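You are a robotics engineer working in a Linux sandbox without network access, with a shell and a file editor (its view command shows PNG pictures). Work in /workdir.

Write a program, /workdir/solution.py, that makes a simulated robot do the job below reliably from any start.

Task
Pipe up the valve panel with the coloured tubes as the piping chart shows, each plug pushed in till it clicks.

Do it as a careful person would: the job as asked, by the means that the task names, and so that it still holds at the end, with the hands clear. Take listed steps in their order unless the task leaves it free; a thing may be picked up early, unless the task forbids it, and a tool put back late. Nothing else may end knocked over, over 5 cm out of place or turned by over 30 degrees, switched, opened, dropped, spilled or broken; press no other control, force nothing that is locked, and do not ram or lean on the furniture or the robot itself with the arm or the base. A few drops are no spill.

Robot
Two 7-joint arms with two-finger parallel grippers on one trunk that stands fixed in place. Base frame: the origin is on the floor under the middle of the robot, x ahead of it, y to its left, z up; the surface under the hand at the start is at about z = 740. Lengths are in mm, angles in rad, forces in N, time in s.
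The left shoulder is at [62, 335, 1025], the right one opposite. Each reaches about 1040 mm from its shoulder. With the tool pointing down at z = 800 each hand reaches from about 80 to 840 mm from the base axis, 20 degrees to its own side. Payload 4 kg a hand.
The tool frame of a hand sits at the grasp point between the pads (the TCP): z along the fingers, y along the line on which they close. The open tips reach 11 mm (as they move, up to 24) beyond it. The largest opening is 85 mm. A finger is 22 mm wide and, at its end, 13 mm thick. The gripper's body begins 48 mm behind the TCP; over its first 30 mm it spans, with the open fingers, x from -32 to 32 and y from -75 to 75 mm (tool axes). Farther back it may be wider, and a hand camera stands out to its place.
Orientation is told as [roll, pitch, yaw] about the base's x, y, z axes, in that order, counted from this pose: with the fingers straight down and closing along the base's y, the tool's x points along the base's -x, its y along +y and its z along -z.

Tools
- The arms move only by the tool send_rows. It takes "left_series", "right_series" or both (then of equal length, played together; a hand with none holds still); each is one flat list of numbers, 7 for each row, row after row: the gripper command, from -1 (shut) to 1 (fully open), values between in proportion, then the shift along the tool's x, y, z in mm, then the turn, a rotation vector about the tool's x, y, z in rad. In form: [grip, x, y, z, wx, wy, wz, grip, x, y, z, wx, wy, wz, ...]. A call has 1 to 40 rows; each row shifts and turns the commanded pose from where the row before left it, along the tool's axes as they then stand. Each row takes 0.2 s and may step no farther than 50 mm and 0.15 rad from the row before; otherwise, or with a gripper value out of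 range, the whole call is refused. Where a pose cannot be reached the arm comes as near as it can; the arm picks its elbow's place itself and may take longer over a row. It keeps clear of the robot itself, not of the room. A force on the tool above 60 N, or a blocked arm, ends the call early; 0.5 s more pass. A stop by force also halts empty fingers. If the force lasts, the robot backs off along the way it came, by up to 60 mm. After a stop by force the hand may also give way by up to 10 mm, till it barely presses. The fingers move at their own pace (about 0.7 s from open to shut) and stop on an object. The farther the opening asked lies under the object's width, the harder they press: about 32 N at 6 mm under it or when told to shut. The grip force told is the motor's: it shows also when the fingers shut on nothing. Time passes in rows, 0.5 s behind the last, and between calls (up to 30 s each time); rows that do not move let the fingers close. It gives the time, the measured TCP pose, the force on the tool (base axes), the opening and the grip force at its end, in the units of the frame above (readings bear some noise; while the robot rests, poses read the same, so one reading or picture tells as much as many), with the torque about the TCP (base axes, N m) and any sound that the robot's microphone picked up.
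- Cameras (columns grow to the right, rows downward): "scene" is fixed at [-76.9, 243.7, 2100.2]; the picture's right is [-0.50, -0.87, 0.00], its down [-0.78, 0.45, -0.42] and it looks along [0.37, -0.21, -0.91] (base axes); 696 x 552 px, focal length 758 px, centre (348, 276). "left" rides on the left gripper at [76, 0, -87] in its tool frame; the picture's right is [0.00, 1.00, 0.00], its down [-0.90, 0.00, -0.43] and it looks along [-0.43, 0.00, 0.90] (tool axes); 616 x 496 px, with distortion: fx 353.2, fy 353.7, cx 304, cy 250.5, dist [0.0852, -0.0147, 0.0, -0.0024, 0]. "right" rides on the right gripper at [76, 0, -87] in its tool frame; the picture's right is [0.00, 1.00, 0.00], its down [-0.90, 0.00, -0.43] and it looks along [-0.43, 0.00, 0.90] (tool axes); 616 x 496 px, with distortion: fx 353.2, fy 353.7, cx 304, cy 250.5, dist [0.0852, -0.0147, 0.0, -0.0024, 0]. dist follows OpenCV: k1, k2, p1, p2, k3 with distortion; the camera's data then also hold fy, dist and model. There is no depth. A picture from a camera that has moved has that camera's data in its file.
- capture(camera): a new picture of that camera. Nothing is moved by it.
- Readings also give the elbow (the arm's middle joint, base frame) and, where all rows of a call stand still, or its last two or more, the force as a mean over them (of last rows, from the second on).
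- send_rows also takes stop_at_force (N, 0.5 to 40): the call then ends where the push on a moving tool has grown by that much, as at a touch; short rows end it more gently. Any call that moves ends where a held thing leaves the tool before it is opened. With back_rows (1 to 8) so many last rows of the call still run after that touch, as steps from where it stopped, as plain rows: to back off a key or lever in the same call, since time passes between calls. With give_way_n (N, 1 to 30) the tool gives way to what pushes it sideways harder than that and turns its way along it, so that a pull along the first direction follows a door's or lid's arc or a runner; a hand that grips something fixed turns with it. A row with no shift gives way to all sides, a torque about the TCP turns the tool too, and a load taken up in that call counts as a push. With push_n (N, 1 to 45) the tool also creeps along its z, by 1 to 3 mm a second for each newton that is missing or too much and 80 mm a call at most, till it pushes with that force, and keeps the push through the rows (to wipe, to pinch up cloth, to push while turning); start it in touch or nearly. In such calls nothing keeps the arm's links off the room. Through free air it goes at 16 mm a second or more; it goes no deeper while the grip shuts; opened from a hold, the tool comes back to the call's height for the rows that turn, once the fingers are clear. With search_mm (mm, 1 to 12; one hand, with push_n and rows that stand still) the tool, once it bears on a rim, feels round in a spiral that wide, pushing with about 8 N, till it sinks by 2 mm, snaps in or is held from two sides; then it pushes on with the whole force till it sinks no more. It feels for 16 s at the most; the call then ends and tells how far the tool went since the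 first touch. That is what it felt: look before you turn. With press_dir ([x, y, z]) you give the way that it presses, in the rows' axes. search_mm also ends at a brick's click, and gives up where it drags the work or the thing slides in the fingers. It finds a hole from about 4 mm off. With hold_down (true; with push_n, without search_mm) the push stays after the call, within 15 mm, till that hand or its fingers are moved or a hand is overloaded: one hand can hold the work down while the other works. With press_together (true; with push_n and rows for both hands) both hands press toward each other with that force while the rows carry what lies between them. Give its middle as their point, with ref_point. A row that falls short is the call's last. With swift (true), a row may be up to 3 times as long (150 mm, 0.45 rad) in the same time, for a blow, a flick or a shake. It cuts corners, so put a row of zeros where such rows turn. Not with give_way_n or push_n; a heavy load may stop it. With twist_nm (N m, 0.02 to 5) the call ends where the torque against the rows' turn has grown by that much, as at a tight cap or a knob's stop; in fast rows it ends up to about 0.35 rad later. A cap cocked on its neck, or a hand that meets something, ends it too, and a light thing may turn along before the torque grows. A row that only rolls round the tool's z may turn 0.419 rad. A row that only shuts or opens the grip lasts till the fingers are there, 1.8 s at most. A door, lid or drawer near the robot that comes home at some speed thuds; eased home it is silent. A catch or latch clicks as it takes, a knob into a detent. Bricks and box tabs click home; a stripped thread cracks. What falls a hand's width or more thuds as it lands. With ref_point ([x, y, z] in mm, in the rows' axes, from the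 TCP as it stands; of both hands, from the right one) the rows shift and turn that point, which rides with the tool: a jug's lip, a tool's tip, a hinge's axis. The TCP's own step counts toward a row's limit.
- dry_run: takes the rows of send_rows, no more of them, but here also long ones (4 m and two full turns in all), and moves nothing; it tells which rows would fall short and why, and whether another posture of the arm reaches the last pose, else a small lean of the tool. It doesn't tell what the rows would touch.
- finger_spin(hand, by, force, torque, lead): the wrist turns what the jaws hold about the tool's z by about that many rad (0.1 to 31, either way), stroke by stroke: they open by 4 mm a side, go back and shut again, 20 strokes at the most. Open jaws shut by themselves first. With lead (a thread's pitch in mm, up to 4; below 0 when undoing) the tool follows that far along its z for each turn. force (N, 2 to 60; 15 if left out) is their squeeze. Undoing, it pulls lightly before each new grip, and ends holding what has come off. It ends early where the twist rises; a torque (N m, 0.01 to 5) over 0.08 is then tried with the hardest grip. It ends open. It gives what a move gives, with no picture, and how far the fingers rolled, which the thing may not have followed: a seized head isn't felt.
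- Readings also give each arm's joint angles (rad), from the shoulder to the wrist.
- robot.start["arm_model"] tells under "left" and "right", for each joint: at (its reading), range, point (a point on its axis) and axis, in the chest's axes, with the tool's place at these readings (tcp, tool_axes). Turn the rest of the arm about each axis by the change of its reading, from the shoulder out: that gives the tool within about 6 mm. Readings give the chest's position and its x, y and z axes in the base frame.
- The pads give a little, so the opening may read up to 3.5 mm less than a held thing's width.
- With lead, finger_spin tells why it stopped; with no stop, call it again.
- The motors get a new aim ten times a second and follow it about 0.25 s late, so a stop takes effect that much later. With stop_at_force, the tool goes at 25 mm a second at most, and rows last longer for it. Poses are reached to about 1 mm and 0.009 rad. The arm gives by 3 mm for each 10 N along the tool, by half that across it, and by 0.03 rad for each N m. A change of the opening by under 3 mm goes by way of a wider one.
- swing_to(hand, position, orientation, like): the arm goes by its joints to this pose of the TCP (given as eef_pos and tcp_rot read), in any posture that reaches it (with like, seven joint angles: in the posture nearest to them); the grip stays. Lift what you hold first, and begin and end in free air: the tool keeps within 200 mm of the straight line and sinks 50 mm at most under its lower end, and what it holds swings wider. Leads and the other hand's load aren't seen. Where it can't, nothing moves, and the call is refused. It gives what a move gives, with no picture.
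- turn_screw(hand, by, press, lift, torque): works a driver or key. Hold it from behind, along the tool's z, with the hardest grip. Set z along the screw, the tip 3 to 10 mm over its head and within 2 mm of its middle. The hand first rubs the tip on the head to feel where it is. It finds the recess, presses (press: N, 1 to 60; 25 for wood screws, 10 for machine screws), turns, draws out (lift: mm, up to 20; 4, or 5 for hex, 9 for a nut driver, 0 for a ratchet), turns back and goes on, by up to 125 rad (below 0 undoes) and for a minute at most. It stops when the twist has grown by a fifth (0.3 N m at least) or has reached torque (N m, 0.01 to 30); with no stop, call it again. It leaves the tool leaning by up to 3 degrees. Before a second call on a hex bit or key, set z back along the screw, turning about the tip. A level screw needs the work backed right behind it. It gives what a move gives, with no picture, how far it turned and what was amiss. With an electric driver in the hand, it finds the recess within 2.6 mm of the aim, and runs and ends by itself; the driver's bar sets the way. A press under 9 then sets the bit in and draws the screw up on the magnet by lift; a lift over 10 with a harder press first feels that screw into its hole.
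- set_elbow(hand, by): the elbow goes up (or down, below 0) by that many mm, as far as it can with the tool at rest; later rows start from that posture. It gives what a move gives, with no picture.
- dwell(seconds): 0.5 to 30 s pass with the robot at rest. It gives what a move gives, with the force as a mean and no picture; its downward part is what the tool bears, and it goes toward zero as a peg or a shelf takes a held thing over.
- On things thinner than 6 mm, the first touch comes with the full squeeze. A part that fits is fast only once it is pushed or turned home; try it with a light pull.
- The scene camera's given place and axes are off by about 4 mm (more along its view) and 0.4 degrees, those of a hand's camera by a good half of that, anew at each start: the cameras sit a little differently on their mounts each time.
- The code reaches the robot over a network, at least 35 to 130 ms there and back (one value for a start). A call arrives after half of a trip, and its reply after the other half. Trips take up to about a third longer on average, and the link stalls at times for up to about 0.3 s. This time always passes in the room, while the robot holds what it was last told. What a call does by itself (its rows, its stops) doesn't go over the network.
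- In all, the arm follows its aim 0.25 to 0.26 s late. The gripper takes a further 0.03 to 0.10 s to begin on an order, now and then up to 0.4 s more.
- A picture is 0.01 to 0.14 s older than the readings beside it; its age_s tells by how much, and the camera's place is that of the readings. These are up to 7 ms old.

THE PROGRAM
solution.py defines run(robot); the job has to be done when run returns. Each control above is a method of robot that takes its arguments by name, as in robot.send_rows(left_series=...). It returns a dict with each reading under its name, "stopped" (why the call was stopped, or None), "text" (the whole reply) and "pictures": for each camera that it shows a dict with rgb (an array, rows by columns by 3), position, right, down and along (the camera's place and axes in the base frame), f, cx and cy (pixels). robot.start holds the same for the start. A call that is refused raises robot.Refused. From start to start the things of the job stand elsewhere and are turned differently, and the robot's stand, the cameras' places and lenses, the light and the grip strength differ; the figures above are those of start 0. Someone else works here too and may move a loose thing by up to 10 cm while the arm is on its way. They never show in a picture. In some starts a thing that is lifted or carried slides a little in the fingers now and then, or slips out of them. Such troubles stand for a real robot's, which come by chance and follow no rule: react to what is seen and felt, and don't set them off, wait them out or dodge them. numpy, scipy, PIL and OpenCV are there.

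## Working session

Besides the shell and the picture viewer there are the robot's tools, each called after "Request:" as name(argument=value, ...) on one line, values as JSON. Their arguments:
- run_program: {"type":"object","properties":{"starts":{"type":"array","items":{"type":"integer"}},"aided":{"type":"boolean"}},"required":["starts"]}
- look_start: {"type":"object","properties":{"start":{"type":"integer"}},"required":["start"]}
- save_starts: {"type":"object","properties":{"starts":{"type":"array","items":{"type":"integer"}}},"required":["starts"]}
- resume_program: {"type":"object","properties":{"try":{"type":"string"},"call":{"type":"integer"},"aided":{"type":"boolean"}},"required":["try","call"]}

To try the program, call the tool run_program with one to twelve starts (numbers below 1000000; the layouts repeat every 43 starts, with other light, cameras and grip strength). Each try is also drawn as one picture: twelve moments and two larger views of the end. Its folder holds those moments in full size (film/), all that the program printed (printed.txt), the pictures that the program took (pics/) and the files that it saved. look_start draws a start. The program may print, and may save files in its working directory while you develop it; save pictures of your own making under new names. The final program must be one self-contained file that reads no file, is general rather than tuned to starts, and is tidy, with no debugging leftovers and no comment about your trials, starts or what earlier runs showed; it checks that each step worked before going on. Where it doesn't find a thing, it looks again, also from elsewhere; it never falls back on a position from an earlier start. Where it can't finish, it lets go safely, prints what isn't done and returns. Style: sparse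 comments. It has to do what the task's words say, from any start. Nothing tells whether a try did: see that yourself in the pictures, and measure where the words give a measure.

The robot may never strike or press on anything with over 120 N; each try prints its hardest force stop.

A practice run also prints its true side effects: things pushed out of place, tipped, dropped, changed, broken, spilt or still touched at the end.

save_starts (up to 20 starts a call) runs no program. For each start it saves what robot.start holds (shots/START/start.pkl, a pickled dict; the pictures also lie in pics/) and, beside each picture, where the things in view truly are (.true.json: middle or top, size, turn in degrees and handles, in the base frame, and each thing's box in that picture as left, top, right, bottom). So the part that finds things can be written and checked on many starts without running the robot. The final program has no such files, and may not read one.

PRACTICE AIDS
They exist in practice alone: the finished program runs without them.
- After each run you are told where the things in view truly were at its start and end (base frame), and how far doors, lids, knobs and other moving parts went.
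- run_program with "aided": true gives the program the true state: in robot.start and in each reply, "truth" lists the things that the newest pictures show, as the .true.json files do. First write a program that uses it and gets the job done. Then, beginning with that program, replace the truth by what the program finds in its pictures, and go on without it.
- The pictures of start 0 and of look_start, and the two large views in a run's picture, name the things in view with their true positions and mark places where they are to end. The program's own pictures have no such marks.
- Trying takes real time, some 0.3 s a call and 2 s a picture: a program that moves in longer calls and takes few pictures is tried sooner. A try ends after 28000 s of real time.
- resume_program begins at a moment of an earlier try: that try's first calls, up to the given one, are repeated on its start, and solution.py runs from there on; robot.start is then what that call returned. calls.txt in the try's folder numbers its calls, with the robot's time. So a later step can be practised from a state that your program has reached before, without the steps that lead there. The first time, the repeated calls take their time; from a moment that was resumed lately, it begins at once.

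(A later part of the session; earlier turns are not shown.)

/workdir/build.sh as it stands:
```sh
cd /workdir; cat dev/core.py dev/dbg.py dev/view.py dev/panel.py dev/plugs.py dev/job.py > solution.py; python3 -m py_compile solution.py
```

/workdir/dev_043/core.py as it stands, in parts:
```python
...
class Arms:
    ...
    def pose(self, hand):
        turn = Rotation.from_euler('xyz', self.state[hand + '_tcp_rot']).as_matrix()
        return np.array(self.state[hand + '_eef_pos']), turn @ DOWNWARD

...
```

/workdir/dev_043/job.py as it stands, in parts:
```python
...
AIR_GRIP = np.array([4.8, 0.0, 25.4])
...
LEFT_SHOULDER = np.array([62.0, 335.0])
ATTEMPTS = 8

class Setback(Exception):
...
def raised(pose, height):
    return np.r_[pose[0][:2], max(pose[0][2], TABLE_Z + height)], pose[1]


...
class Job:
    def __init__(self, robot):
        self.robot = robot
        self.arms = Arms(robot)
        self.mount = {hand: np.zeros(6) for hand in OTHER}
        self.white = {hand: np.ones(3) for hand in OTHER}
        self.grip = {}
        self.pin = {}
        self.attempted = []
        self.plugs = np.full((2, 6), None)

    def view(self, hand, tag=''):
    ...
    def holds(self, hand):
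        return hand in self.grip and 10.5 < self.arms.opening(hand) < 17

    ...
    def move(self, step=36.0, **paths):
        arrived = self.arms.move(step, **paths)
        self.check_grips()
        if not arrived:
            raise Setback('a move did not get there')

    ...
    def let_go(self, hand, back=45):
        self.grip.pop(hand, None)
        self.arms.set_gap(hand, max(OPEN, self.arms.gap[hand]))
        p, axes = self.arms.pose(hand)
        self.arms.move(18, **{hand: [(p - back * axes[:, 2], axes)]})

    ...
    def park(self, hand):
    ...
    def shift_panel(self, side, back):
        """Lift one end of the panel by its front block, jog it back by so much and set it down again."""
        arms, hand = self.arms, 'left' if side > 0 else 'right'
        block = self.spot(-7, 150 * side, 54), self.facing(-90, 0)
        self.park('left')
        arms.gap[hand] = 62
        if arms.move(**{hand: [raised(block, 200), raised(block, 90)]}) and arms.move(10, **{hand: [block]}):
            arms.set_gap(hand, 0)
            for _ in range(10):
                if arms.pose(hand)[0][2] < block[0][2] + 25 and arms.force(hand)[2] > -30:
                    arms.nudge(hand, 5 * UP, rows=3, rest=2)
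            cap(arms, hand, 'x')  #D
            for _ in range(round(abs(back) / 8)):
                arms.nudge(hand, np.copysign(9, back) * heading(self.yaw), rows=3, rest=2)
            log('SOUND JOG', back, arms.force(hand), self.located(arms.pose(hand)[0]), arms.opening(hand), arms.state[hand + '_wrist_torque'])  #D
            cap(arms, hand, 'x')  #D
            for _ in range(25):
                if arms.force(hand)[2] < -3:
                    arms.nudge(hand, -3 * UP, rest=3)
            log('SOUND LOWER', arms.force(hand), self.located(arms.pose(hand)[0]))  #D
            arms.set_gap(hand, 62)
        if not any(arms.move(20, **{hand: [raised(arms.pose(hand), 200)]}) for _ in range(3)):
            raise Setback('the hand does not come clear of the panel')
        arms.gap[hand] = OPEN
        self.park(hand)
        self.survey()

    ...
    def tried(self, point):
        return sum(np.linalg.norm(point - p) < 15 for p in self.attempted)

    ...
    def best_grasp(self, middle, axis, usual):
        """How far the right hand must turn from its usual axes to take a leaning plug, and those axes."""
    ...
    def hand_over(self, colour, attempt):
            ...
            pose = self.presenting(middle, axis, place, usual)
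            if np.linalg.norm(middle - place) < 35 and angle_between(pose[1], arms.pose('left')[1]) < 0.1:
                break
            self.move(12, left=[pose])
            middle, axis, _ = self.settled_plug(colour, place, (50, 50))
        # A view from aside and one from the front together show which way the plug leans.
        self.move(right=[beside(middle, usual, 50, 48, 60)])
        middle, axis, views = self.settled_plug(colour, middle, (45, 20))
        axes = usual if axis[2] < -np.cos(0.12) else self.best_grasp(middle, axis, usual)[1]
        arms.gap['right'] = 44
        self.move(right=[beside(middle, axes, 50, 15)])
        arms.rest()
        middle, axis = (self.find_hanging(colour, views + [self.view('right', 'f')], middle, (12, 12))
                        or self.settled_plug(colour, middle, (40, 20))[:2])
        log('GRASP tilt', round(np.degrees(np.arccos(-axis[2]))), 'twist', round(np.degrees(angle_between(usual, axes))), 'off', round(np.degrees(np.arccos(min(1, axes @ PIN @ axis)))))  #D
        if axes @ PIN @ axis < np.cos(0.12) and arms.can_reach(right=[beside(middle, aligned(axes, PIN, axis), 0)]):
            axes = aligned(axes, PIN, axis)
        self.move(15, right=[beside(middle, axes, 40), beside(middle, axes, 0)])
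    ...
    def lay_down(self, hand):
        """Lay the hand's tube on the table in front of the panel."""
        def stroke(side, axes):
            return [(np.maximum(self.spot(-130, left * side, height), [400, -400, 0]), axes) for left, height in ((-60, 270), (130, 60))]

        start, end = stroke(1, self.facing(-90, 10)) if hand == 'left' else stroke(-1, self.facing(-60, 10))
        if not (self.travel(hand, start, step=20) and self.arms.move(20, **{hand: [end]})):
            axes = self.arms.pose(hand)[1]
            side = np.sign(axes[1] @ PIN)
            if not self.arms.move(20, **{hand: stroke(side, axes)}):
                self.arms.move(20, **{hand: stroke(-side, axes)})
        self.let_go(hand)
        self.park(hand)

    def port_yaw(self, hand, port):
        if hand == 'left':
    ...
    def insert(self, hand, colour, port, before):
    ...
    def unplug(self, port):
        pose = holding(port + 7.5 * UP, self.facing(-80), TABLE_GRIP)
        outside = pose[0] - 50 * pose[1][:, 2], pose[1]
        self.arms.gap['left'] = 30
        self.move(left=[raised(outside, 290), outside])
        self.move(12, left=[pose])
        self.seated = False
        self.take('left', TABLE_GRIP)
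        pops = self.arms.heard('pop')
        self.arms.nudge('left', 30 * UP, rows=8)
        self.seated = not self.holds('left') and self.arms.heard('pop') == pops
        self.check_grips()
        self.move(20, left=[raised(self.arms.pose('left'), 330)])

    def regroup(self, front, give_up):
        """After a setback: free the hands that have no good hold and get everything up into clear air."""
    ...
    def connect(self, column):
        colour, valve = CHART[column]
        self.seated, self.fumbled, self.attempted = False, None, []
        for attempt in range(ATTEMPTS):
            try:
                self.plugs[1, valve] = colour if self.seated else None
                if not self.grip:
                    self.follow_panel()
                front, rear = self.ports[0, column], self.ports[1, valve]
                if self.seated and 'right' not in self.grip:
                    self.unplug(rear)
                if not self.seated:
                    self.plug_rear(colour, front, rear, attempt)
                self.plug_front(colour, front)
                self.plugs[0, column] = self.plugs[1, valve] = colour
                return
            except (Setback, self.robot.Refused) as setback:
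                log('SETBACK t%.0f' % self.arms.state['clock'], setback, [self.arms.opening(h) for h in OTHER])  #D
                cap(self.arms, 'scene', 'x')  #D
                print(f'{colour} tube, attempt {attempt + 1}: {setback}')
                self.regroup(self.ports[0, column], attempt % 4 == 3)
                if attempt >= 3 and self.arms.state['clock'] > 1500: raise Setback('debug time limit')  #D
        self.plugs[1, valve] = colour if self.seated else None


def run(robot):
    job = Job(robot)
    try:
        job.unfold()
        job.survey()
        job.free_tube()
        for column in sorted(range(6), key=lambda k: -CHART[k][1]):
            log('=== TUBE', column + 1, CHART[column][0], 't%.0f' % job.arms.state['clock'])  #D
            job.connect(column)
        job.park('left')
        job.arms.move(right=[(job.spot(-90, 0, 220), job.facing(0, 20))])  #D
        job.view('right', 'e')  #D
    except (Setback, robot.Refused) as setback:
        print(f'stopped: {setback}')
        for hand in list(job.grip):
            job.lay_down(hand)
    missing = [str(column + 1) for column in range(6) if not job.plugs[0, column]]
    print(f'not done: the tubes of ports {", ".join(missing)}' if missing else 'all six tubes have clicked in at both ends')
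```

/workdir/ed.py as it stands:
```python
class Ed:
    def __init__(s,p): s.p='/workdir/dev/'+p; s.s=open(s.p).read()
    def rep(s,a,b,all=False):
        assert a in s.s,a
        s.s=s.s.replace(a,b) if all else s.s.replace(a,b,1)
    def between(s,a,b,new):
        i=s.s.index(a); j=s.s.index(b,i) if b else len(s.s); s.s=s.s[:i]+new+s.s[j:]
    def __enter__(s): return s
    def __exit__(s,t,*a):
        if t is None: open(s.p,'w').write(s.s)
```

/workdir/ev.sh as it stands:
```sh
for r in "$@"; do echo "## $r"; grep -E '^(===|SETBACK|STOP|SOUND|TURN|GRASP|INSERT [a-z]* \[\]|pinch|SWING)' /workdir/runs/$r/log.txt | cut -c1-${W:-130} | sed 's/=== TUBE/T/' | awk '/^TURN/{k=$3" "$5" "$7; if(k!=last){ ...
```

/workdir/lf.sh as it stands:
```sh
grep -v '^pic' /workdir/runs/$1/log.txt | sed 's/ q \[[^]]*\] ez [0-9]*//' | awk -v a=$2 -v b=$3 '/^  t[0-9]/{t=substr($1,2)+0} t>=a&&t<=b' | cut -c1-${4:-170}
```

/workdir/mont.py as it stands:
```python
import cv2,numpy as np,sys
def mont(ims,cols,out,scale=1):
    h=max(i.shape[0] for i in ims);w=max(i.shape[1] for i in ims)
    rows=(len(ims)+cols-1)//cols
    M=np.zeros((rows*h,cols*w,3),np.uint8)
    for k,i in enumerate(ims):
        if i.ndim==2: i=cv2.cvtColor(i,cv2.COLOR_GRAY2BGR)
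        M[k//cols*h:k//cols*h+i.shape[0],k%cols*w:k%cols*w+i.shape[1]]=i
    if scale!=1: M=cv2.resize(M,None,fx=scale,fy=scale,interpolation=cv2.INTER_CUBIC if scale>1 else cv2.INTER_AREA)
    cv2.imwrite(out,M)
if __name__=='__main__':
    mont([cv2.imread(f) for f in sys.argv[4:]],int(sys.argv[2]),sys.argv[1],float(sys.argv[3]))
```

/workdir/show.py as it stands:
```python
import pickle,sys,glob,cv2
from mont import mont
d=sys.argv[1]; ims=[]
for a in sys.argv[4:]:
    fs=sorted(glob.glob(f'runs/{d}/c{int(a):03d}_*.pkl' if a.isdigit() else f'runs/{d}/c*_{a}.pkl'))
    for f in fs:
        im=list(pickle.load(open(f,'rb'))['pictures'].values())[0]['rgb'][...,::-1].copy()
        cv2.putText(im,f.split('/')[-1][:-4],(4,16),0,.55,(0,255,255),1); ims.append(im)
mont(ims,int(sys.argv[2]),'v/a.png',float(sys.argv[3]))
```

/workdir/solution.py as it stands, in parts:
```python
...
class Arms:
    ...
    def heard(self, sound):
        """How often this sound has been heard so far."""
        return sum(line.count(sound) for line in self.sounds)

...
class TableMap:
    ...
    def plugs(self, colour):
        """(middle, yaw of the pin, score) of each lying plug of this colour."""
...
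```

```bash
cd /workdir; sh lf.sh 044_start71 135 270 210 | grep -v '^   tip' | head -120
```

```text
  t135.5 l [428.2, 114.0, 1063.0] [-82, 33] F [0.36, 0.12, -0.24] o 14.8
hanging [433.95, 48.5, 835.5] tilt 2 [0.79, 0.89] [0.01, 0.75] 
  t139.4 r [369.5, 51.3, 872.9] [-2, 45] F [-0.1, -0.4, -0.1] o 44.5
  t140.5 l [428.2, 114.0, 1063.0] [-82, 33] F [0.09, 0.08, -0.03] o 14.8
hanging [433.75, 48.26, 836.12] tilt 2 [0.81, 0.88, 0.86] [0.03, 0.72, 0.72] 
GRASP tilt 2 twist 0 off 2
  t145.7 r [419.8, 47.6, 856.1] [-2, 45] F [1.1, -0.7, 0.4] o 44.5
  t146.9 r [419.6, 47.6, 855.9] [-2, 45] F [0.11, 0.09, 0.14] o 13.2
  t149.7 l [524.1, 61.6, 988.2] [-82, 45] F [0.2, 0.1, -0.4] o 14.8
  t149.7 r [397.4, 54.1, 993.4] [-22, 45] F [-0.3, -0.7, 0.6] o 13.2
SOUND INJECT left (0, 'bring')
  t150.7 l [523.9, 61.4, 988.3] [-82, 45] F [0.29, -0.14, -0.18] o 29.6
  t151.9 l [523.9, 61.4, 988.2] [-82, 45] F [0.14, -0.18, 0.21] o 14.1
  t156.1 l [631.4, -233.4, 991.7] [-82, 45] F [-0.6, -0.1, -1.2] o 14.1
  t156.1 r [504.9, -155.9, 989.5] [-22, 45] F [-0.1, -0.3, -0.8] o 13.2
  t158.7 l [630.5, -230.0, 885.7] [-82, 45] F [0.2, -0.6, -0.8] o 14.1
  t158.7 r [506.4, -156.4, 911.7] [-22, 45] F [-0.1, -0.4, 0.0] o 13.2
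  t159.8 l [630.4, -230.2, 885.8] [-82, 45] F [-0.03, -0.05, -0.09] o 14.1
  t162.1 l [631.2, -234.1, 839.9] [-82, 45] F [0.3, -0.4, -0.1] o 14.1
  t163.2 l [631.4, -233.3, 839.9] [-82, 45] F [-0.15, 0.07, -0.03] o 14.1
gauge tip [-5.04, -7.4, 10.18] grip [-0.6, -6.16, 33.43] turn -9 [[1.9, -0.8, 1], [0.8, 0.5, 5]] [0.92, 0.49, 0.28, 0.78] 
  t165.2 l [636.0, -225.6, 838.8] [-82, 45] F [-0.7, -0.7, -0.3] o 14.1
  t166.3 l [636.5, -225.4, 838.6] [-82, 45] F [-0.1, -0.11, -0.22] o 14.1
gauge tip [0.87, 0.15, 8.46] grip [-0.63, -5.4, 34.05] turn -8 [[-0.3, 0.5, 1], [0.8, 0.5, 5]] [0.93, 0.43, 0.3, 0.77] 
  t168.5 l [634.8, -226.1, 840.3] [-82, 45] F [-0.6, -0.7, -0.1] o 14.1
  t170.3 l [635.2, -227.6, 830.1] [-82, 45] F [0.08, 0.1, -0.1] o 14.1
  t171.8 l [635.4, -226.9, 829.2] [-82, 45] F [0.08, -0.43, 1.65] o 14.1
  t173.2 l [635.9, -226.7, 829.1] [-82, 45] F [0.17, 0.3, 4.65] o 14.1
  t174.7 l [637.0, -225.8, 826.2] [-82, 45] F [1.82, 0.27, 5.47] o 14.0
  t176.1 l [637.7, -225.9, 826.2] [-82, 45] F [-0.38, 2.08, 7.77] o 14.0
  t177.5 l [637.7, -225.8, 825.7] [-82, 46] F [-1.12, 1.59, 9.09] o 14.0
  t178.9 l [637.7, -225.8, 825.4] [-82, 46] F [-1.67, 2.18, 10.82] o 14.0
  t180.4 l [637.3, -224.6, 825.5] [-82, 46] F [0.08, 0.93, 12.97] o 14.0
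  t181.8 l [638.2, -225.3, 822.8] [-82, 46] F [0.39, 0.56, 12.96] o 14.0
  t183.2 l [638.3, -225.3, 822.3] [-82, 46] F [-1.35, 1.4, 15.78] o 14.0
  t184.6 l [637.5, -223.7, 824.3] [-82, 46] F [-1.14, 1.21, 17.57] o 14.0
  t186.1 l [637.5, -223.6, 824.2] [-83, 47] F [-2.53, 2.44, 21.03] o 14.0
INSERT left []
  t187.3 l [634.4, -220.2, 822.9] [-82, 45] F [2.51, -1.33, 5.75] o 13.4
  t188.4 l [634.4, -220.2, 822.9] [-82, 45] F [2.55, -1.99, 5.97] o 13.4
gauge tip [2.77, 4.74, 0.15] grip [2.09, -1.69, 24.51] turn -28 [[1.2, -4.1, 1], [0.8, 0.5, 5]] [0.79, 0.0, 0.0, 0.0] 
  t192.8 l [630.6, -220.8, 842.8] [-82, 45] F [-0.4, -0.3, -0.3] o 13.2
  t195.5 l [634.3, -241.2, 842.7] [-82, 20] F [0.0, -0.6, -0.4] o 13.2
  t196.6 l [634.4, -241.3, 842.6] [-82, 20] F [0.23, -0.19, -0.27] o 13.2
gauge tip [0.83, -0.42, 6.39] grip [1.87, -1.57, 30.92] turn -24 [[0.4, -0.8, 1], [0.8, 0.5, 5]] [0.94, 0.24, 0.72, 0.66] 
NOREACH left [634.0, -243.0, 846.0] [-82.0, 17.0] left hand would fall short: row 1 (row 1: joint 4 at its end (1 is at the shoulder); short by 4.0 mm and 0.035 rad; no clear posture reaches the last 
SETBACK t197 a move did not get there [13.2, 13.2]
NOREACH left [634.0, -241.0, 1040.0] [-82.0, 20.0] right [506.0, -156.0, 1040.0] [-22.0, 45.0] left hand would fall short: row 2, 3, 4, 5, 6, 7 (row 2: joint 4 at its end (1 is at the shoulder); short by 12.0 m
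SOUND t199 heard: thud
  t198.9 r [506.4, -156.4, 911.9] [-22, 45] F [0.05, -0.25, -0.2] o 24.0 heard: thud
  t201.4 r [460.8, -137.3, 962.1] [-22, 45] F [0.0, 0.0, 0.0] o 24.0
  t202.3 r [460.7, -137.4, 961.7] [-22, 45] F [-0.01, -0.25, -0.06] o 24.0
  t204.4 r [432.9, -125.0, 994.5] [-22, 45] F [0.1, 1.3, 0.0] o 24.0
  t208.2 r [500.0, -422.1, 1081.0] [-20, 25] F [0.4, 0.0, 0.1] o 24.0
NOREACH left [634.0, -242.0, 1060.0] [-82.0, 20.0] left hand would fall short: row 2, 3, 4, 5, 6, 7 (row 2: joint 4 at its end (1 is at the shoulder); short by 9.0 mm and 0.0 rad; no clear posture reac
  t216.1 l [442.0, 141.9, 1066.3] [-92, 33] F [0.1, -0.7, 0.5] o 13.2
  t220.9 r [330.9, 92.0, 921.6] [-17, 45] F [0.4, -0.7, -0.6] o 84.9
  t222.5 l [441.9, 141.5, 1066.3] [-92, 33] F [-0.03, -0.11, -0.31] o 13.2
hanging [394.89, 119.6, 850.35] tilt 19 [0.43, 0.86] [0.0, 0.66] 
  t227.6 l [486.3, 94.6, 1061.7] [-92, 33] F [0.2, -0.3, -0.2] o 13.2
  t228.7 l [486.3, 94.8, 1061.8] [-92, 33] F [0.3, -0.36, -0.43] o 13.2
hanging [448.29, 80.83, 836.04] tilt 21 [0.82, 0.9] [0.0, 0.56] 
  t232.7 l [486.3, 94.8, 1061.7] [-92, 33] F [-0.03, -0.01, -0.33] o 13.2
hanging [446.69, 79.37, 837.45] tilt 19 [0.77, 0.89] [0.0, 0.59] 
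  t237.1 l [486.3, 94.8, 1061.7] [-92, 33] F [-0.13, 0.18, -0.18] o 13.2
hanging [444.31, 74.73, 839.56] tilt 14 [0.7, 0.83] [0.0, 0.63] 
  t240.7 l [486.3, 94.8, 1061.7] [-92, 33] F [0.03, -0.04, -0.34] o 13.2
hanging [444.54, 75.99, 839.56] tilt 16 [0.76, 0.85] [0.0, 0.63] 
  t245.0 r [366.8, 36.6, 909.1] [-17, 45] F [0.2, -0.4, 1.0] o 84.9
  t246.1 l [486.3, 94.9, 1061.7] [-92, 33] F [0.23, 0.15, -0.34] o 13.2
hanging [447.08, 77.88, 837.82] tilt 16 [0.67, 0.94] [0.0, 0.72] 
  t250.4 l [486.3, 94.9, 1061.7] [-92, 33] F [0.09, -0.08, -0.23] o 13.2
hanging [447.04, 77.93, 837.71] tilt 16 [0.67, 0.94] [0.0, 0.74] 
  t255.1 r [380.1, 104.1, 859.2] [-18, 57] F [-0.3, 0.1, 0.1] o 44.3
  t256.2 l [486.4, 94.9, 1061.6] [-92, 33] F [0.09, 0.02, -0.24] o 13.2
hanging [443.34, 76.9, 839.22] tilt 14 [0.69, 0.87, 0.86] [0.0, 0.71, 0.8] 
GRASP tilt 14 twist 16 off 6
  t261.8 r [426.1, 85.9, 858.4] [-18, 57] F [0.5, -0.1, -0.6] o 44.3
  t263.0 r [425.9, 86.0, 858.4] [-18, 57] F [0.11, -0.2, -0.08] o 13.1
  t265.8 l [533.7, 82.1, 998.5] [-82, 17] F [-0.1, -0.2, 0.1] o 13.2
  t265.8 r [404.5, 85.2, 991.3] [-22, 45] F [0.4, 0.4, -0.6] o 13.1
NOREACH left [634.0, -243.0, 1000.0] [-82.0, 17.0] right [507.0, -156.0, 990.0] [-22.0, 45.0] left hand would fall short: row 6, 7, 8 (row 6: joint 4 at its end (1 is at the shoulder); short by 24.0 mm and 0.0 
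SETBACK t266 a move did not get there [13.2, 13.1]
  t268.1 l [535.9, 83.0, 1041.2] [-82, 17] F [-0.4, -0.7, 0.9] o 13.2
  t268.1 r [404.4, 84.4, 1039.2] [-22, 45] F [-0.6, 0.1, -0.4] o 13.1
  t269.2 r [404.5, 84.4, 1039.2] [-22, 45] F [0.17, 0.06, -0.01] o 23.9
NOREACH right [359.0, 103.0, 1089.0] [-22.0, 45.0] right hand would fall short: row 1 (row 1: the arm would meet the other arm; short by 51.0 mm and 0.0 rad; no clear posture reaches the last pose from
```

```bash
cd /workdir; cat > /tmp/e.py <<'EOF'
import sys; sys.path.insert(0,'/workdir')
from ed import Ed
with Ed('job.py') as e:
    e.rep("ATTEMPTS = 8", "ATTEMPTS = 12")
    e.rep("""        self.arms.gap['left'] = 30
        self.move(left=[raised(outside, 290), outside])
""", """        self.park('left')
        self.arms.gap['left'] = 30
        self.move(left=[raised(outside, 290), outside])
""")
    e.rep("""        axes = usual if axis[2] < -np.cos(0.12) else self.best_grasp(middle, axis, usual)[1]
""", """        twist, axes = (0, usual) if axis[2] < -np.cos(0.12) else self.best_grasp(middle, axis, usual)
        if twist == np.inf and axis[2] > -np.cos(0.5):
            raise Setback('the hanging plug leans the wrong way')
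""")
    e.rep("""                self.arms.move(20, **{hand: stroke(-side, axes)})
        self.let_go(hand)
""", """                self.arms.move(20, **{hand: stroke(-side, axes)})
        p, axes = self.arms.pose(hand)
        self.attempted.append(p + axes @ AIR_GRIP)
        self.let_go(hand)
""")
    e.rep("return sum(np.linalg.norm(point - p) < 15 for p in self.attempted)", "return sum(np.linalg.norm((point - p)[:2]) < 20 for p in self.attempted)")
    e.rep("""        self.seated, self.fumbled, self.attempted = False, None, []
""", """        self.seated, self.fumbled, self.attempted = False, None, []
        troubles = []
""")
    e.rep("""                self.regroup(self.ports[0, column], attempt % 4 == 3)
""", """                # The same trouble twice with one hold calls for a new hold.
                self.regroup(self.ports[0, column], str(setback) in troubles or len(troubles) == 2)
                troubles = troubles + [str(setback)] if self.grip else []
""")
EOF
python3 /tmp/e.py; sh build.sh; grep -n "def regroup" -A24 dev/job.py; grep -n "def connect" -A32 dev/job.py
```

```text
653:    def regroup(self, front, give_up):
654-        """After a setback: free the hands that have no good hold and get everything up into clear air."""
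655-        arms = self.arms
656-        if self.seated and self.holds('right') and (self.fumbled or give_up):
657-            arms.move(20, right=[raised(arms.pose('right'), 125)])
658-            arms.move(20, right=[self.carrying('right', front - 70 * heading(self.yaw) - 10 * UP, arms.pose('right')[1])])
659-            self.let_go('right')
660-        if all(map(self.holds, OTHER)):
661-            arms.move(25, **{hand: [raised(arms.pose(hand), 300)] for hand in OTHER})
662-            self.let_go(self.fumbled or 'right', 70)
663-        self.fumbled = None
664-        empty = [hand for hand in OTHER if not self.holds(hand)]
665-        for hand in empty:
666-            self.let_go(hand)
667-        for hand in empty:
668-            self.park(hand)
669-        for hand in filter(self.holds, OTHER):
670-            arms.move(20, **{hand: [raised(arms.pose(hand), 130 if self.seated else 320)]})
671-            if give_up or (hand == 'right' and not self.seated):
672-                self.lay_down(hand)
673-
674-    def plug_rear(self, colour, front, rear, attempt):
675-        if 'left' not in self.grip:
676-            self.pick(colour)
677-        self.hand_over(colour, attempt)
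695:    def connect(self, column):
696-        colour, valve = CHART[column]
697-        self.seated, self.fumbled, self.attempted = False, None, []
698-        troubles = []
699-        for attempt in range(ATTEMPTS):
700-            try:
701-                self.plugs[1, valve] = colour if self.seated else None
702-                if not self.grip:
703-                    self.follow_panel()
704-                front, rear = self.ports[0, column], self.ports[1, valve]
705-                if self.seated and 'right' not in self.grip:
706-                    self.unplug(rear)
707-                if not self.seated:
708-                    self.plug_rear(colour, front, rear, attempt)
709-                self.plug_front(colour, front)
710-                self.plugs[0, column] = self.plugs[1, valve] = colour
711-                return
712-            except (Setback, self.robot.Refused) as setback:
713-                log('SETBACK t%.0f' % self.arms.state['clock'], setback, [self.arms.opening(h) for h in OTHER])  #D
714-                cap(self.arms, 'scene', 'x')  #D
715-                print(f'{colour} tube, attempt {attempt + 1}: {setback}')
716-                # The same trouble twice with one hold calls for a new hold.
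717-                self.regroup(self.ports[0, column], str(setback) in troubles or len(troubles) == 2)
718-                troubles = troubles + [str(setback)] if self.grip else []
719-                if attempt >= 3 and self.arms.state['clock'] > 1500: raise Setback('debug time limit')  #D
720-        self.plugs[1, valve] = colour if self.seated else None
721-
722-
723-def run(robot):
724-    job = Job(robot)
725-    try:
726-        job.unfold()
727-        job.survey()
```

```bash
cd /workdir; cat > /tmp/e.py <<'EOF'
import sys; sys.path.insert(0,'/workdir')
from ed import Ed
with Ed('job.py') as e:
    e.rep("""        self.attempted = []
        self.plugs""", """        self.attempted = []
        self.pulled = 0
        self.plugs""")
    e.rep("""        self.seated = not self.holds('left') and self.arms.heard('pop') == pops
""", """        self.pulled += self.arms.heard('pop') - pops
        self.seated = not self.holds('left') and self.arms.heard('pop') == pops
""")
    e.between("    missing = [str(column + 1)", None, """    missing = [str(column + 1) for column in range(6) if not job.plugs[0, column]]
    if missing:
        print(f'not done: the tubes of ports {", ".join(missing)}')
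    elif job.arms.heard('pop') > job.pulled:
        print('not done: a plug was heard to pop out again')
    else:
        print('all six tubes have clicked in at both ends')
""")
EOF
python3 /tmp/e.py; sh build.sh; tail -25 solution.py
```

```text
def run(robot):
    job = Job(robot)
    try:
        job.unfold()
        job.survey()
        job.free_tube()
        for column in sorted(range(6), key=lambda k: -CHART[k][1]):
            log('=== TUBE', column + 1, CHART[column][0], 't%.0f' % job.arms.state['clock'])  #D
            job.connect(column)
        job.park('left')
        job.arms.move(right=[(job.spot(-90, 0, 220), job.facing(0, 20))])  #D
        job.view('right', 'e')  #D
    except (Setback, robot.Refused) as setback:
        print(f'stopped: {setback}')
        for hand in list(job.grip):
            job.lay_down(hand)
    missing = [str(column + 1) for column in range(6) if not job.plugs[0, column]]
    if missing:
        print(f'not done: the tubes of ports {", ".join(missing)}')
    elif job.arms.heard('pop') > job.pulled:
        print('not done: a plug was heard to pop out again')
    else:
        print('all six tubes have clicked in at both ends')
```

Request:
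run_program(starts=[88,93,98])

```text
start 88: the program ran to its end; ended at 1006 s after 844 calls; force stops 0; side effects: none; picture: runs/045_start88/film.png
truly, at the start (base frame, mm): yellow tube middle [352.0, -108.0, 743.0]; yellow plug middle [355.0, 35.0, 746.0], turned -109.0 degrees; yellow plug middle [349.0, -252.0, 746.0], turned -122.0 degrees; yellow tube middle [397.0, 41.0, 743.0]; yellow plug middle [407.0, 184.0, 746.0], turned -52.0 degrees; yellow plug middle [389.0, -102.0, 746.0], turned -142.0 degrees; blue tube middle [473.0, -56.0, 746.0]; blue plug middle [406.0, 71.0, 747.0], turned 24.0 degrees; blue plug middle [532.0, -186.0, 746.0], turned -157.0 degrees; blue tube middle [449.0, 89.0, 744.0]; blue plug middle [448.0, 232.0, 746.0], turned -96.0 degrees; blue plug middle [449.0, -55.0, 747.0], turned -91.0 degrees; red tube middle [465.0, -35.0, 743.0]; red plug middle [480.0, 108.0, 746.0], turned -28.0 degrees; red plug middle [446.0, -177.0, 746.0], turned -129.0 degrees; red tube middle [551.0, 86.0, 743.0]
truly, at the end (base frame, mm): yellow tube middle [661.0, 62.0, 834.0]; yellow plug middle [602.0, 69.0, 793.0], turned 83.0 degrees; yellow plug middle [695.0, 124.0, 793.0], turned 131.0 degrees; yellow tube middle [647.0, 63.0, 819.0]; yellow plug middle [603.0, 125.0, 793.0], turned 85.0 degrees; yellow plug middle [695.0, 69.0, 793.0], turned 71.0 degrees; blue tube middle [666.0, -48.0, 841.0]; blue plug middle [603.0, -43.0, 793.0], turned 133.0 degrees; blue plug middle [695.0, 13.0, 793.0], turned 25.0 degrees; blue tube middle [647.0, -49.0, 821.0]; blue plug middle [695.0, -43.0, 793.0], turned -79.0 degrees; blue plug middle [603.0, 13.0, 793.0], turned -101.0 degrees; red tube middle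 [655.0, -194.0, 832.0]; red plug middle [602.0, -155.0, 793.0], turned 69.0 degrees; red plug middle [695.0, -155.0, 793.0], turned 94.0 degrees; red tube middle [657.0, -137.0, 826.0]
yellow tube, attempt 1: the left hand has no plug
all six tubes have clicked in at both ends

start 93: the program ran to its end; ended at 943 s after 752 calls; force stops 0; side effects: none; picture: runs/045_start93/film.png
truly, at the start (base frame, mm): yellow tube middle [300.0, 15.0, 743.0]; yellow plug middle [297.0, 158.0, 746.0], turned -107.0 degrees; yellow plug middle [303.0, -129.0, 746.0], turned -119.0 degrees; yellow tube middle [390.0, 195.0, 744.0]; yellow plug middle [426.0, 334.0, 746.0], turned -15.0 degrees; yellow plug middle [350.0, 57.0, 747.0], turned -108.0 degrees; blue tube middle [339.0, -4.0, 743.0]; blue plug middle [313.0, 136.0, 746.0], turned -157.0 degrees; blue plug middle [338.0, -147.0, 746.0], turned -6.0 degrees; blue tube middle [364.0, 77.0, 743.0]; blue plug middle [372.0, 220.0, 746.0], turned 170.0 degrees; blue plug middle [354.0, -67.0, 746.0], turned 55.0 degrees; red tube middle [440.0, -14.0, 743.0]; red plug middle [451.0, 129.0, 746.0], turned -106.0 degrees; red plug middle [428.0, -157.0, 746.0], turned -126.0 degrees; red tube middle [494.0, 136.0, 743.0]
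truly, at the end (base frame, mm): yellow tube middle [605.0, 91.0, 833.0]; yellow plug middle [631.0, 151.0, 793.0], turned -81.0 degrees; yellow plug middle [538.0, 97.0, 793.0], turned -93.0 degrees; yellow tube middle [584.0, 91.0, 820.0]; yellow plug middle [631.0, 95.0, 793.0], turned -81.0 degrees; yellow plug middle [539.0, 153.0, 793.0], turned -92.0 degrees; blue tube middle [600.0, -22.0, 837.0]; blue plug middle [537.0, -15.0, 793.0], turned 40.0 degrees; blue plug middle [630.0, 39.0, 793.0], turned 128.0 degrees; blue tube middle [581.0, -22.0, 823.0]; blue plug middle [538.0, 41.0, 793.0], turned 81.0 degrees; blue plug middle [629.0, -17.0, 793.0], turned 96.0 degrees; red tube middle [591.0, -110.0, 828.0]; red plug middle [629.0, -73.0, 793.0], turned -79.0 degrees; red plug middle [536.0, -71.0, 793.0], turned -106.0 degrees; red tube middle [591.0, -165.0, 828.0]
all six tubes have clicked in at both ends

start 98: the program ran to its end; ended at 1521 s after 1362 calls; force stops 0; side effects: none; picture: runs/045_start98/film.png
truly, at the start (base frame, mm): yellow tube middle [353.0, -141.0, 743.0]; yellow plug middle [348.0, 2.0, 746.0], turned -106.0 degrees; yellow plug middle [358.0, -285.0, 746.0], turned -119.0 degrees; yellow tube middle [370.0, -79.0, 743.0]; yellow plug middle [362.0, 65.0, 746.0], turned -105.0 degrees; yellow plug middle [378.0, -222.0, 746.0], turned -118.0 degrees; blue tube middle [412.0, -162.0, 743.0]; blue plug middle [414.0, -19.0, 746.0], turned -130.0 degrees; blue plug middle [410.0, -306.0, 746.0], turned -68.0 degrees; blue tube middle [451.0, 0.0, 743.0]; blue plug middle [454.0, 144.0, 746.0], turned -113.0 degrees; blue plug middle [448.0, -143.0, 746.0], turned -69.0 degrees; red tube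 middle [436.0, -103.0, 743.0]; red plug middle [426.0, 40.0, 746.0], turned -98.0 degrees; red plug middle [445.0, -247.0, 746.0], turned -118.0 degrees; red tube middle [516.0, -73.0, 743.0]
truly, at the end (base frame, mm): yellow tube middle [649.0, -81.0, 824.0]; yellow plug middle [607.0, -16.0, 793.0], turned 72.0 degrees; yellow plug middle [696.0, -76.0, 793.0], turned 98.0 degrees; yellow tube middle [488.0, -110.0, 756.0]; yellow plug middle [482.0, -198.0, 746.0], turned -73.0 degrees; yellow plug middle [491.0, -65.0, 746.0], turned -179.0 degrees; blue tube middle [659.0, -193.0, 842.0]; blue plug middle [599.0, -184.0, 793.0], turned 67.0 degrees; blue plug middle [694.0, -132.0, 793.0], turned 66.0 degrees; blue tube middle [642.0, -192.0, 821.0]; blue plug middle [691.0, -188.0, 793.0], turned -82.0 degrees; blue plug middle [602.0, -128.0, 793.0], turned -112.0 degrees; red tube middle [645.0, -335.0, 821.0]; red plug middle [686.0, -300.0, 793.0], turned -80.0 degrees; red plug middle [594.0, -296.0, 793.0], turned -113.0 degrees; red tube middle [676.0, -223.0, 810.0]
red tube, attempt 1: the right hand has no plug
red tube, attempt 2: the plug sits askew in the hand
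red tube, attempt 3: the left hand has no plug
red tube, attempt 4: a move did not get there
yellow tube, attempt 1: the left hand has no plug
yellow tube, attempt 2: the plug sits askew in the hand
yellow tube, attempt 3: the right hand has no plug
yellow tube, attempt 4: the hanging plug leans the wrong way
yellow tube, attempt 5: the right hand has no plug
stopped: debug time limit
not done: the tubes of ports 2
```

```bash
cd /workdir; W=200 sh ev.sh 045_start88 045_start93 045_start98
```

```text
## 045_start88
| T 6 red t82 | T 5 red t220 | 
pinch left [568.6, 188.77, 746.5] 2.6 shift [-63.13, -3.79, 0.0]
| T 3 blue t407 | T 4 blue t539 | T 1 yellow t675 | 
STOP t702 stopped in row 12 (left hand): the held thing left the tool; the commanded pose is now the measured one
SETBACK t702 the left hand has no plug [0.0, 24.1]
SWING unwind left [-0.632, 0.37, -0.164, 1.595, -0.686, 1.487, -1.103]
| T 2 yellow t860 | 
## 045_start93
| T 6 red t84 | T 5 red t220 | T 3 blue t358 | T 4 blue t500 | T 1 yellow t647 | T 2 yellow t788 | 
## 045_start98
| T 6 red t83 | 
STOP t151 stopped in row 9 (right hand): the held thing left the tool; the commanded pose is now the measured one
SETBACK t151 the right hand has no plug [14.7, 0.1]
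SETBACK t207 the plug sits askew in the hand [14.7, 13.0]
STOP t265 stopped in row 9 (left hand): the held thing left the tool; the commanded pose is now the measured one
SETBACK t265 the left hand has no plug [0.4, 24.3]
SWING t296 left [0.84, 0.543, 0.246, 0.993, -0.124, 1.621, -0.586]
TURN tilt 24 az -177 yaw -90: -50=0.9 -25=9.5 0=9.0 25=0.9
SETBACK t366 a move did not get there [14.9, 12.9]
| T 5 red t489 | 
SWING t489 left [0.82, 0.74, 0.436, 1.614, -1.457, 0.81, -1.26]
TURN tilt 46 az 108 yaw -80: -75=1.8 -50=1.4 -25=1.2 0=0.8 25=9.5
TURN tilt 47 az 107 yaw -80: -75=1.9 -50=1.5 -25=1.3 0=0.9 25=9.5
GRASP tilt 48 twist 50 off 0
| T 3 blue t659 | 
SWING t659 left [0.342, 0.682, -0.169, 1.686, -1.14, 0.541, -1.292]
| T 4 blue t807 | 
SWING t811 left [0.71, 1.112, 0.45, 0.024, -0.443, 1.995, -1.204]
| T 1 yellow t947 | 
SWING t947 left [0.218, 0.648, -0.183, 1.761, -1.152, 0.593, -1.187]
| T 2 yellow t1082 | 
SETBACK t1165 the left hand has no plug [1.3, 13.4]
TURN tilt 63 az 61 yaw -90: -50=2.2 -25=1.9 0=1.2 25=1.5
TURN tilt 63 az 62 yaw -90: -50=2.2 -25=1.9 0=1.2 25=1.5
GRASP tilt 63 twist 70 off 1
SETBACK t1278 the plug sits askew in the hand [12.7, 14.5]
TURN tilt 87 az 51 yaw -80: -75=2.6 -50=9.5 -25=9.5 0=2.1 25=2.2
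TURN tilt 86 az 51 yaw -80: -75=2.6 -50=9.5 -25=9.5 0=2.1 25=2.2
GRASP tilt 87 twist 118 off 1
SETBACK t1387 the right hand has no plug [12.7, 0.0]
TURN tilt 87 az 44 yaw -90: -75=2.6 -50=9.5 -25=9.5 0=2.1 25=2.2 -75=2.6 -50=9.5 -25=9.5 0=2.1 25=2.2
SETBACK t1432 the hanging plug leans the wrong way [12.7, 85.4]
TURN tilt 88 az 55 yaw -80: -75=9.6 -50=9.5 -25=2.5 0=1.8 25=2.1
TURN tilt 87 az 54 yaw -80: -75=9.6 -50=9.5 -25=2.5 0=1.8 25=2.0
GRASP tilt 88 twist 102 off 2
SETBACK t1486 the right hand has no plug [12.7, 0.2]
SWING unwind right [-0.349, 0.047, -0.216, 1.799, 0.134, 0.871, 2.869]
```

View /workdir/runs/045_start98/film.png

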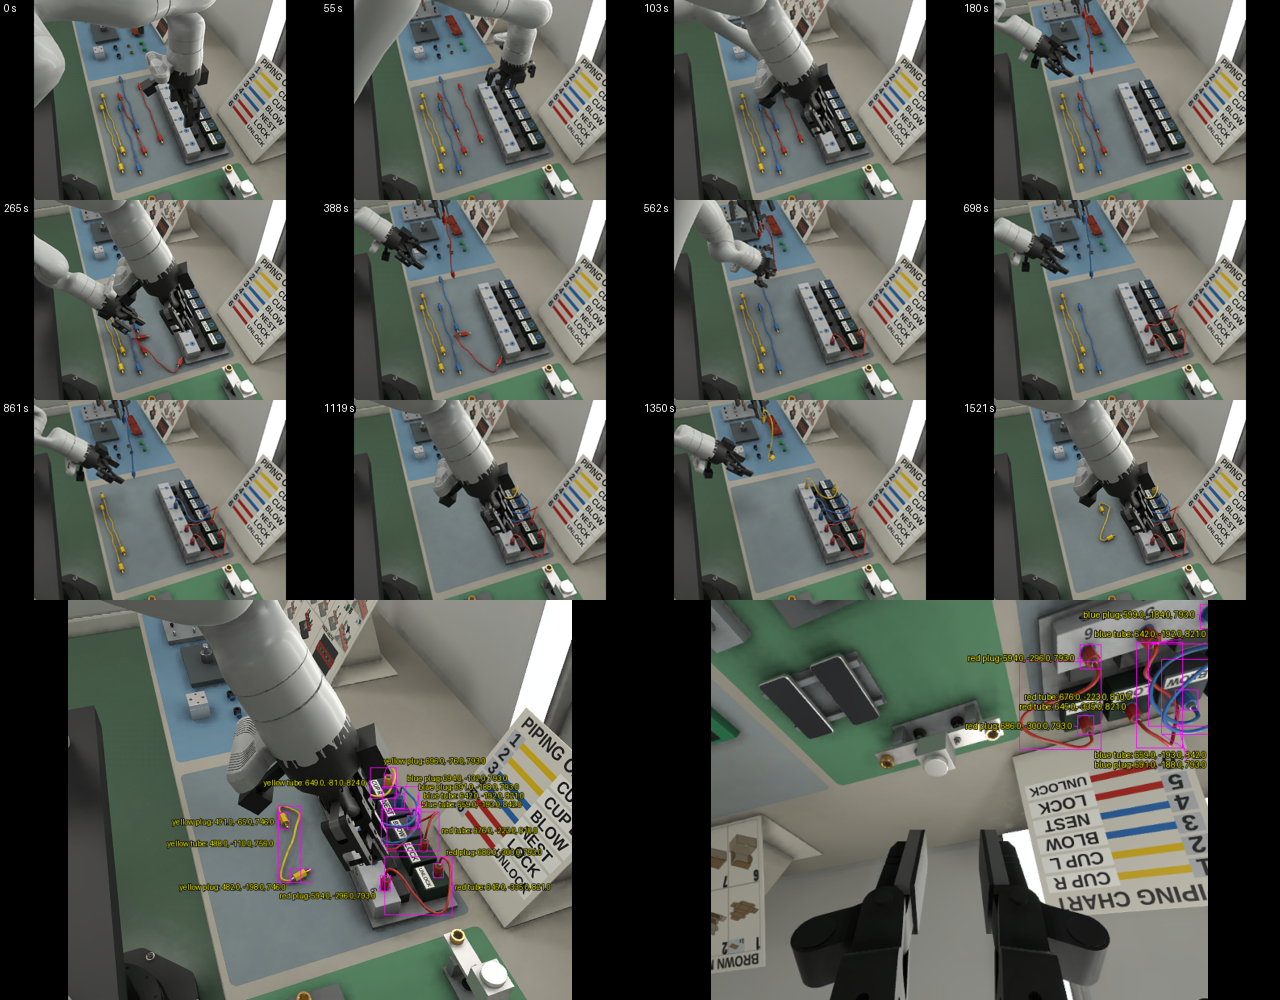

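```bash
cd /workdir; sh lf.sh 045_start98 1118 1200 200 | grep -v '^   tip'; echo ------; sh lf.sh 045_start98 140 212 200 | grep -v '^   tip'
```

```text
  t1119.0 l [484.8, 111.4, 1066.6] [-83, 33] F [-0.5, 0.4, 0.7] o 14.8
  t1123.4 r [388.3, 38.5, 919.0] [-3, 45] F [-0.4, -0.5, 0.1] o 85.3
  t1125.0 l [484.9, 111.2, 1066.5] [-83, 33] F [-0.1, -0.11, -0.08] o 14.8
hanging [500.64, 34.46, 841.53] tilt 11 [0.23, 0.81] [0.74, 0.55] 
  t1127.7 l [484.9, 111.1, 1066.5] [-83, 33] F [0.17, -0.13, -0.22] o 14.8
hanging [500.1, 25.74, 842.64] tilt 15 [0.64, 0.83] [0.83, 0.54] 
  t1130.9 l [484.9, 111.2, 1066.5] [-83, 33] F [0.06, 0.04, -0.21] o 14.8
hanging [488.63, 53.04, 838.35] tilt 6 [0.79, 0.82] [0.84, 0.64] 
  t1135.0 l [484.9, 111.2, 1066.5] [-83, 33] F [-0.22, -0.05, -0.45] o 14.8
hanging [490.32, 47.44, 839.58] tilt 2 [0.86, 0.82] [0.71, 0.71] 
  t1139.0 l [484.9, 111.2, 1066.5] [-83, 33] F [0.05, 0.13, -0.18] o 14.8
hanging [490.26, 47.45, 839.62] tilt 2 [0.86, 0.82] [0.71, 0.71] 
  t1143.0 r [422.6, -9.5, 910.8] [-3, 45] F [-0.3, 0.0, 0.0] o 85.3
  t1144.1 l [484.9, 111.1, 1066.4] [-83, 33] F [-0.24, 0.15, -0.31] o 14.8
hanging [490.36, 46.8, 839.27] tilt 2 [0.85, 0.91] [0.75, 0.76] 
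  t1147.6 l [484.9, 111.1, 1066.5] [-83, 33] F [-0.02, -0.09, -0.24] o 14.8
hanging [490.35, 46.8, 839.34] tilt 2 [0.85, 0.91] [0.76, 0.76] 
  t1151.3 r [425.9, 51.0, 876.9] [-2, 45] F [1.0, 0.2, -0.1] o 44.3
  t1152.4 l [484.9, 111.2, 1066.5] [-83, 33] F [-0.14, -0.54, -0.45] o 14.8
hanging [490.47, 46.85, 839.26] tilt 2 [0.85, 0.91, 0.86] [0.75, 0.76, 0.81] 
GRASP tilt 2 twist 0 off 2
  t1157.3 r [476.0, 46.0, 859.5] [-2, 45] F [0.1, -0.6, 0.2] o 44.3
  t1158.5 r [475.7, 46.0, 859.3] [-2, 45] F [0.0, 0.07, -0.08] o 13.4
  t1161.3 l [582.7, 116.9, 990.4] [-82, 45] F [0.1, -0.4, -0.2] o 14.8
  t1161.3 r [452.7, 52.1, 991.4] [-22, 45] F [-0.6, -0.6, 0.4] o 13.4
  t1164.9 l [697.2, -2.1, 987.2] [-83, 45] F [-1.4, 1.7, 0.2] o 1.3
  t1164.9 r [572.6, 70.7, 990.2] [-21, 45] F [1.6, -2.4, -0.3] o 13.4
SETBACK t1165 the left hand has no plug [1.3, 13.4]
  t1166.2 l [697.2, -2.0, 987.3] [-83, 45] F [-0.8, 0.72, -0.19] o 24.3
  t1168.3 l [691.6, 29.6, 1021.8] [-83, 45] F [0.0, -0.2, -0.4] o 23.9
  t1172.2 l [480.1, 329.8, 1078.9] [-80, 45] F [-0.5, 0.6, -0.4] o 23.9
  t1174.5 r [571.5, 72.7, 1060.2] [-21, 45] F [0.3, 0.3, -0.3] o 13.4
  t1178.3 r [473.8, -90.5, 1009.7] [-62, 10] F [-0.1, 0.3, -0.1] o 13.4
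  t1182.9 r [466.3, -279.4, 798.3] [-62, 10] F [-0.5, 0.1, -0.9] o 13.4
  t1183.9 r [466.2, -279.3, 798.5] [-62, 10] F [-0.21, 0.29, 0.21] o 24.3
  t1186.0 r [463.2, -271.6, 843.5] [-62, 10] F [-0.1, -0.4, -0.1] o 24.3
  t1190.0 r [499.7, -422.3, 1079.9] [-20, 25] F [0.0, 0.2, 0.3] o 24.3
  t1195.1 l [583.7, -155.1, 1078.9] [-182, -20] F [-0.3, 0.5, 0.2] o 23.9
  t1196.2 l [583.7, -155.0, 1079.4] [-182, -20] F [-0.19, 0.08, -0.16] o 23.9
FOLLOW 2 2 ['yellow', None, 'blue', 'blue', 'red', 'red', None, 'yellow', 'blue', 'blue', 'red', 'red']
  t1198.8 l [454.1, -148.6, 1091.3] [-182, 0] F [1.0, -0.4, -0.1] o 23.9
  t1199.9 l [454.3, -148.6, 1091.0] [-182, 0] F [-0.23, 0.14, 0.07] o 23.9
plugs [0.0, 0.3, 544, -170, 16] [0.0, 0.6, 422, -317, 100]
------
  t141.0 r [425.9, 82.6, 878.1] [-2, 45] F [0.5, 0.5, 0.7] o 44.2
  t142.1 l [481.7, 146.9, 1069.1] [-82, 33] F [0.03, 0.12, -0.41] o 14.7
hanging [491.1, 80.36, 842.85] tilt 0 [0.82, 0.89, 0.88] [0.06, 0.68, 0.77] 
GRASP tilt 0 twist 0 off 0
  t147.7 r [475.9, 80.4, 864.4] [-2, 45] F [0.8, 0.9, 0.4] o 44.2
  t148.9 r [476.8, 81.7, 864.5] [-2, 45] F [0.05, 0.1, 0.0] o 12.7
STOP t151 stopped in row 9 (right hand): the held thing left the tool; the commanded pose is now the measured one
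  t151.4 l [568.6, 102.0, 999.2] [-82, 43] F [0.1, -0.7, -0.9] o 14.7 stopped in row 9 (right hand): the held thing left the tool; the commanded pose is now the measured one
  t151.4 r [455.3, 88.1, 975.4] [-20, 45] F [1.0, 0.5, 0.6] o 0.1 stopped in row 9 (right hand): the held thing left the tool; the commanded pose is now the measured one
SETBACK t151 the right hand has no plug [14.7, 0.1]
  t152.8 r [454.0, 87.0, 974.1] [-20, 45] F [-0.12, 0.1, -0.13] o 24.0
  t154.9 r [424.6, 97.7, 1006.8] [-20, 45] F [0.1, 0.1, 0.1] o 24.0
  t159.8 r [498.3, -418.2, 1080.0] [-20, 25] F [-0.5, -0.4, 0.1] o 24.0
  t162.2 l [568.3, 103.8, 1060.7] [-82, 43] F [0.9, 0.1, 0.0] o 14.7
  t164.6 l [498.0, 136.7, 1063.2] [-93, 33] F [0.7, 0.3, -0.4] o 14.7
  t169.3 r [388.8, 89.8, 920.9] [-17, 45] F [0.2, 0.6, 0.2] o 84.6
  t170.9 l [498.0, 136.5, 1063.0] [-92, 33] F [0.36, 0.12, -0.19] o 14.7
hanging [493.4, 74.16, 835.93] tilt 1 [0.87, 0.8] [0.09, 0.64] 
  t174.8 r [413.2, 36.1, 905.1] [-18, 45] F [-0.8, 1.1, 0.2] o 84.6
  t175.9 l [498.0, 136.4, 1063.0] [-92, 33] F [-0.03, -0.24, -0.23] o 14.7
hanging [493.33, 74.69, 835.95] tilt 1 [0.86, 0.88] [0.09, 0.7] 
  t179.9 l [498.0, 136.4, 1063.0] [-92, 33] F [-0.17, 0.15, -0.28] o 14.7
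hanging [493.32, 74.68, 835.93] tilt 1 [0.86, 0.88] [0.09, 0.71] 
  t184.2 r [431.4, 94.8, 873.5] [-18, 45] F [-0.4, 0.5, -0.4] o 44.8
  t185.3 l [498.0, 136.5, 1063.0] [-92, 33] F [-0.15, 0.02, -0.29] o 14.7
hanging [493.28, 74.4, 835.33] tilt 1 [0.86, 0.87, 0.88] [0.09, 0.7, 0.76] 
GRASP tilt 1 twist 0 off 1
  t191.0 r [479.0, 78.4, 856.1] [-17, 45] F [0.5, -0.1, 0.0] o 44.8
  t192.2 r [478.6, 78.4, 855.9] [-17, 45] F [-0.09, 0.14, 0.05] o 13.2
  t195.0 l [580.5, 88.9, 991.8] [-83, 45] F [0.9, -0.1, 1.5] o 14.7
  t195.0 r [453.4, 81.8, 990.8] [-23, 45] F [-0.5, 0.4, -0.5] o 13.2
  t199.9 l [683.0, -280.2, 989.7] [-82, 45] F [0.6, -0.5, 0.7] o 14.7
  t199.9 r [565.2, -203.2, 990.7] [-22, 45] F [0.0, 0.1, 0.8] o 13.0
  t202.4 l [685.9, -283.2, 885.8] [-82, 45] F [0.2, -0.6, -0.6] o 14.7
  t202.4 r [562.1, -204.3, 911.3] [-23, 45] F [-0.2, 0.4, -0.1] o 13.0
  t203.5 l [685.8, -283.2, 885.9] [-82, 45] F [0.09, -0.06, -0.19] o 14.7
  t205.8 l [685.1, -283.1, 841.1] [-83, 45] F [-0.6, -0.5, 0.4] o 14.7
  t206.9 l [685.3, -283.0, 841.6] [-82, 45] F [0.04, -0.19, 0.17] o 14.7
gauge tip [1.4, 2.74, 16.39] grip [0.07, 1.36, 27.28] turn 14 [[0.3, -0.4, 1], [-5.3, 1.4, 1]] [0.93, 0.69, 0.0, 0.71] 
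SETBACK t207 the plug sits askew in the hand [14.7, 13.0]
NOREACH left [685.0, -283.0, 1040.0] [-82.0, 45.0] right [562.0, -204.0, 1040.0] [-23.0, 45.0] left hand would fall short: row 5, 6, 7 (row 5: joint 4 at its end (1 is at the shoulder); short by 20.0 
  t209.2 l [685.2, -283.0, 841.5] [-82, 45] F [0.1, -0.04, -0.25] o 23.5
  t211.5 l [680.7, -232.6, 888.7] [-82, 45] F [-0.7, 0.4, -0.1] o 23.5
```

```bash
cd /workdir; awk '/^  t[0-9]/{t=substr($1,2)+0} /^pic/{print t, $2}' runs/045_start98/log.txt | awk '($1>140&&$1<212)||($1>1118&&$1<1280)' | tr '\n' ';'
```

```text
142.1 c024_right_f;151.4 c025_scene_x;170.9 c026_left_h;170.9 c027_right_h;175.9 c028_left_h;175.9 c029_right_h;179.9 c030_left_h;179.9 c031_right_h;185.3 c032_right_f;203.5 c033_right_b;206.9 c034_left_g;206.9 c035_right_g;206.9 c036_scene_x;1125 c162_left_h;1125 c163_right_h;1127.7 c164_left_h;1127.7 c165_right_h;1130.9 c166_left_h;1130.9 c167_right_h;1135 c168_left_h;1135 c169_right_h;1139 c170_left_h;1139 c171_right_h;1144.1 c172_left_h;1144.1 c173_right_h;1147.6 c174_left_h;1147.6 c175_right_h;1152.4 c176_right_f;1164.9 c177_scene_x;1196.2 c178_left_s;1199.9 c179_left_s;1205.6 c180_left_p;1228.6 c181_left_h;1228.6 c182_right_h;1234.7 c183_left_h;1234.7 c184_right_h;1237.8 c185_left_h;1237.8 c186_right_h;1240.8 c187_left_h;1240.8 c188_right_h;1246.4 c189_left_h;1246.4 c190_right_h;1249.7 c191_left_h;1249.7 c192_right_h;1256.1 c193_right_f;1275 c194_right_b;1278.4 c195_left_g;1278.4 c196_right_g;1278.4 c197_scene_x;
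```

```bash
cd /workdir; python3 show.py 045_start98 3 0.8 33 34 35 177 180 194 195 196 197
```

```text
(no output)
```

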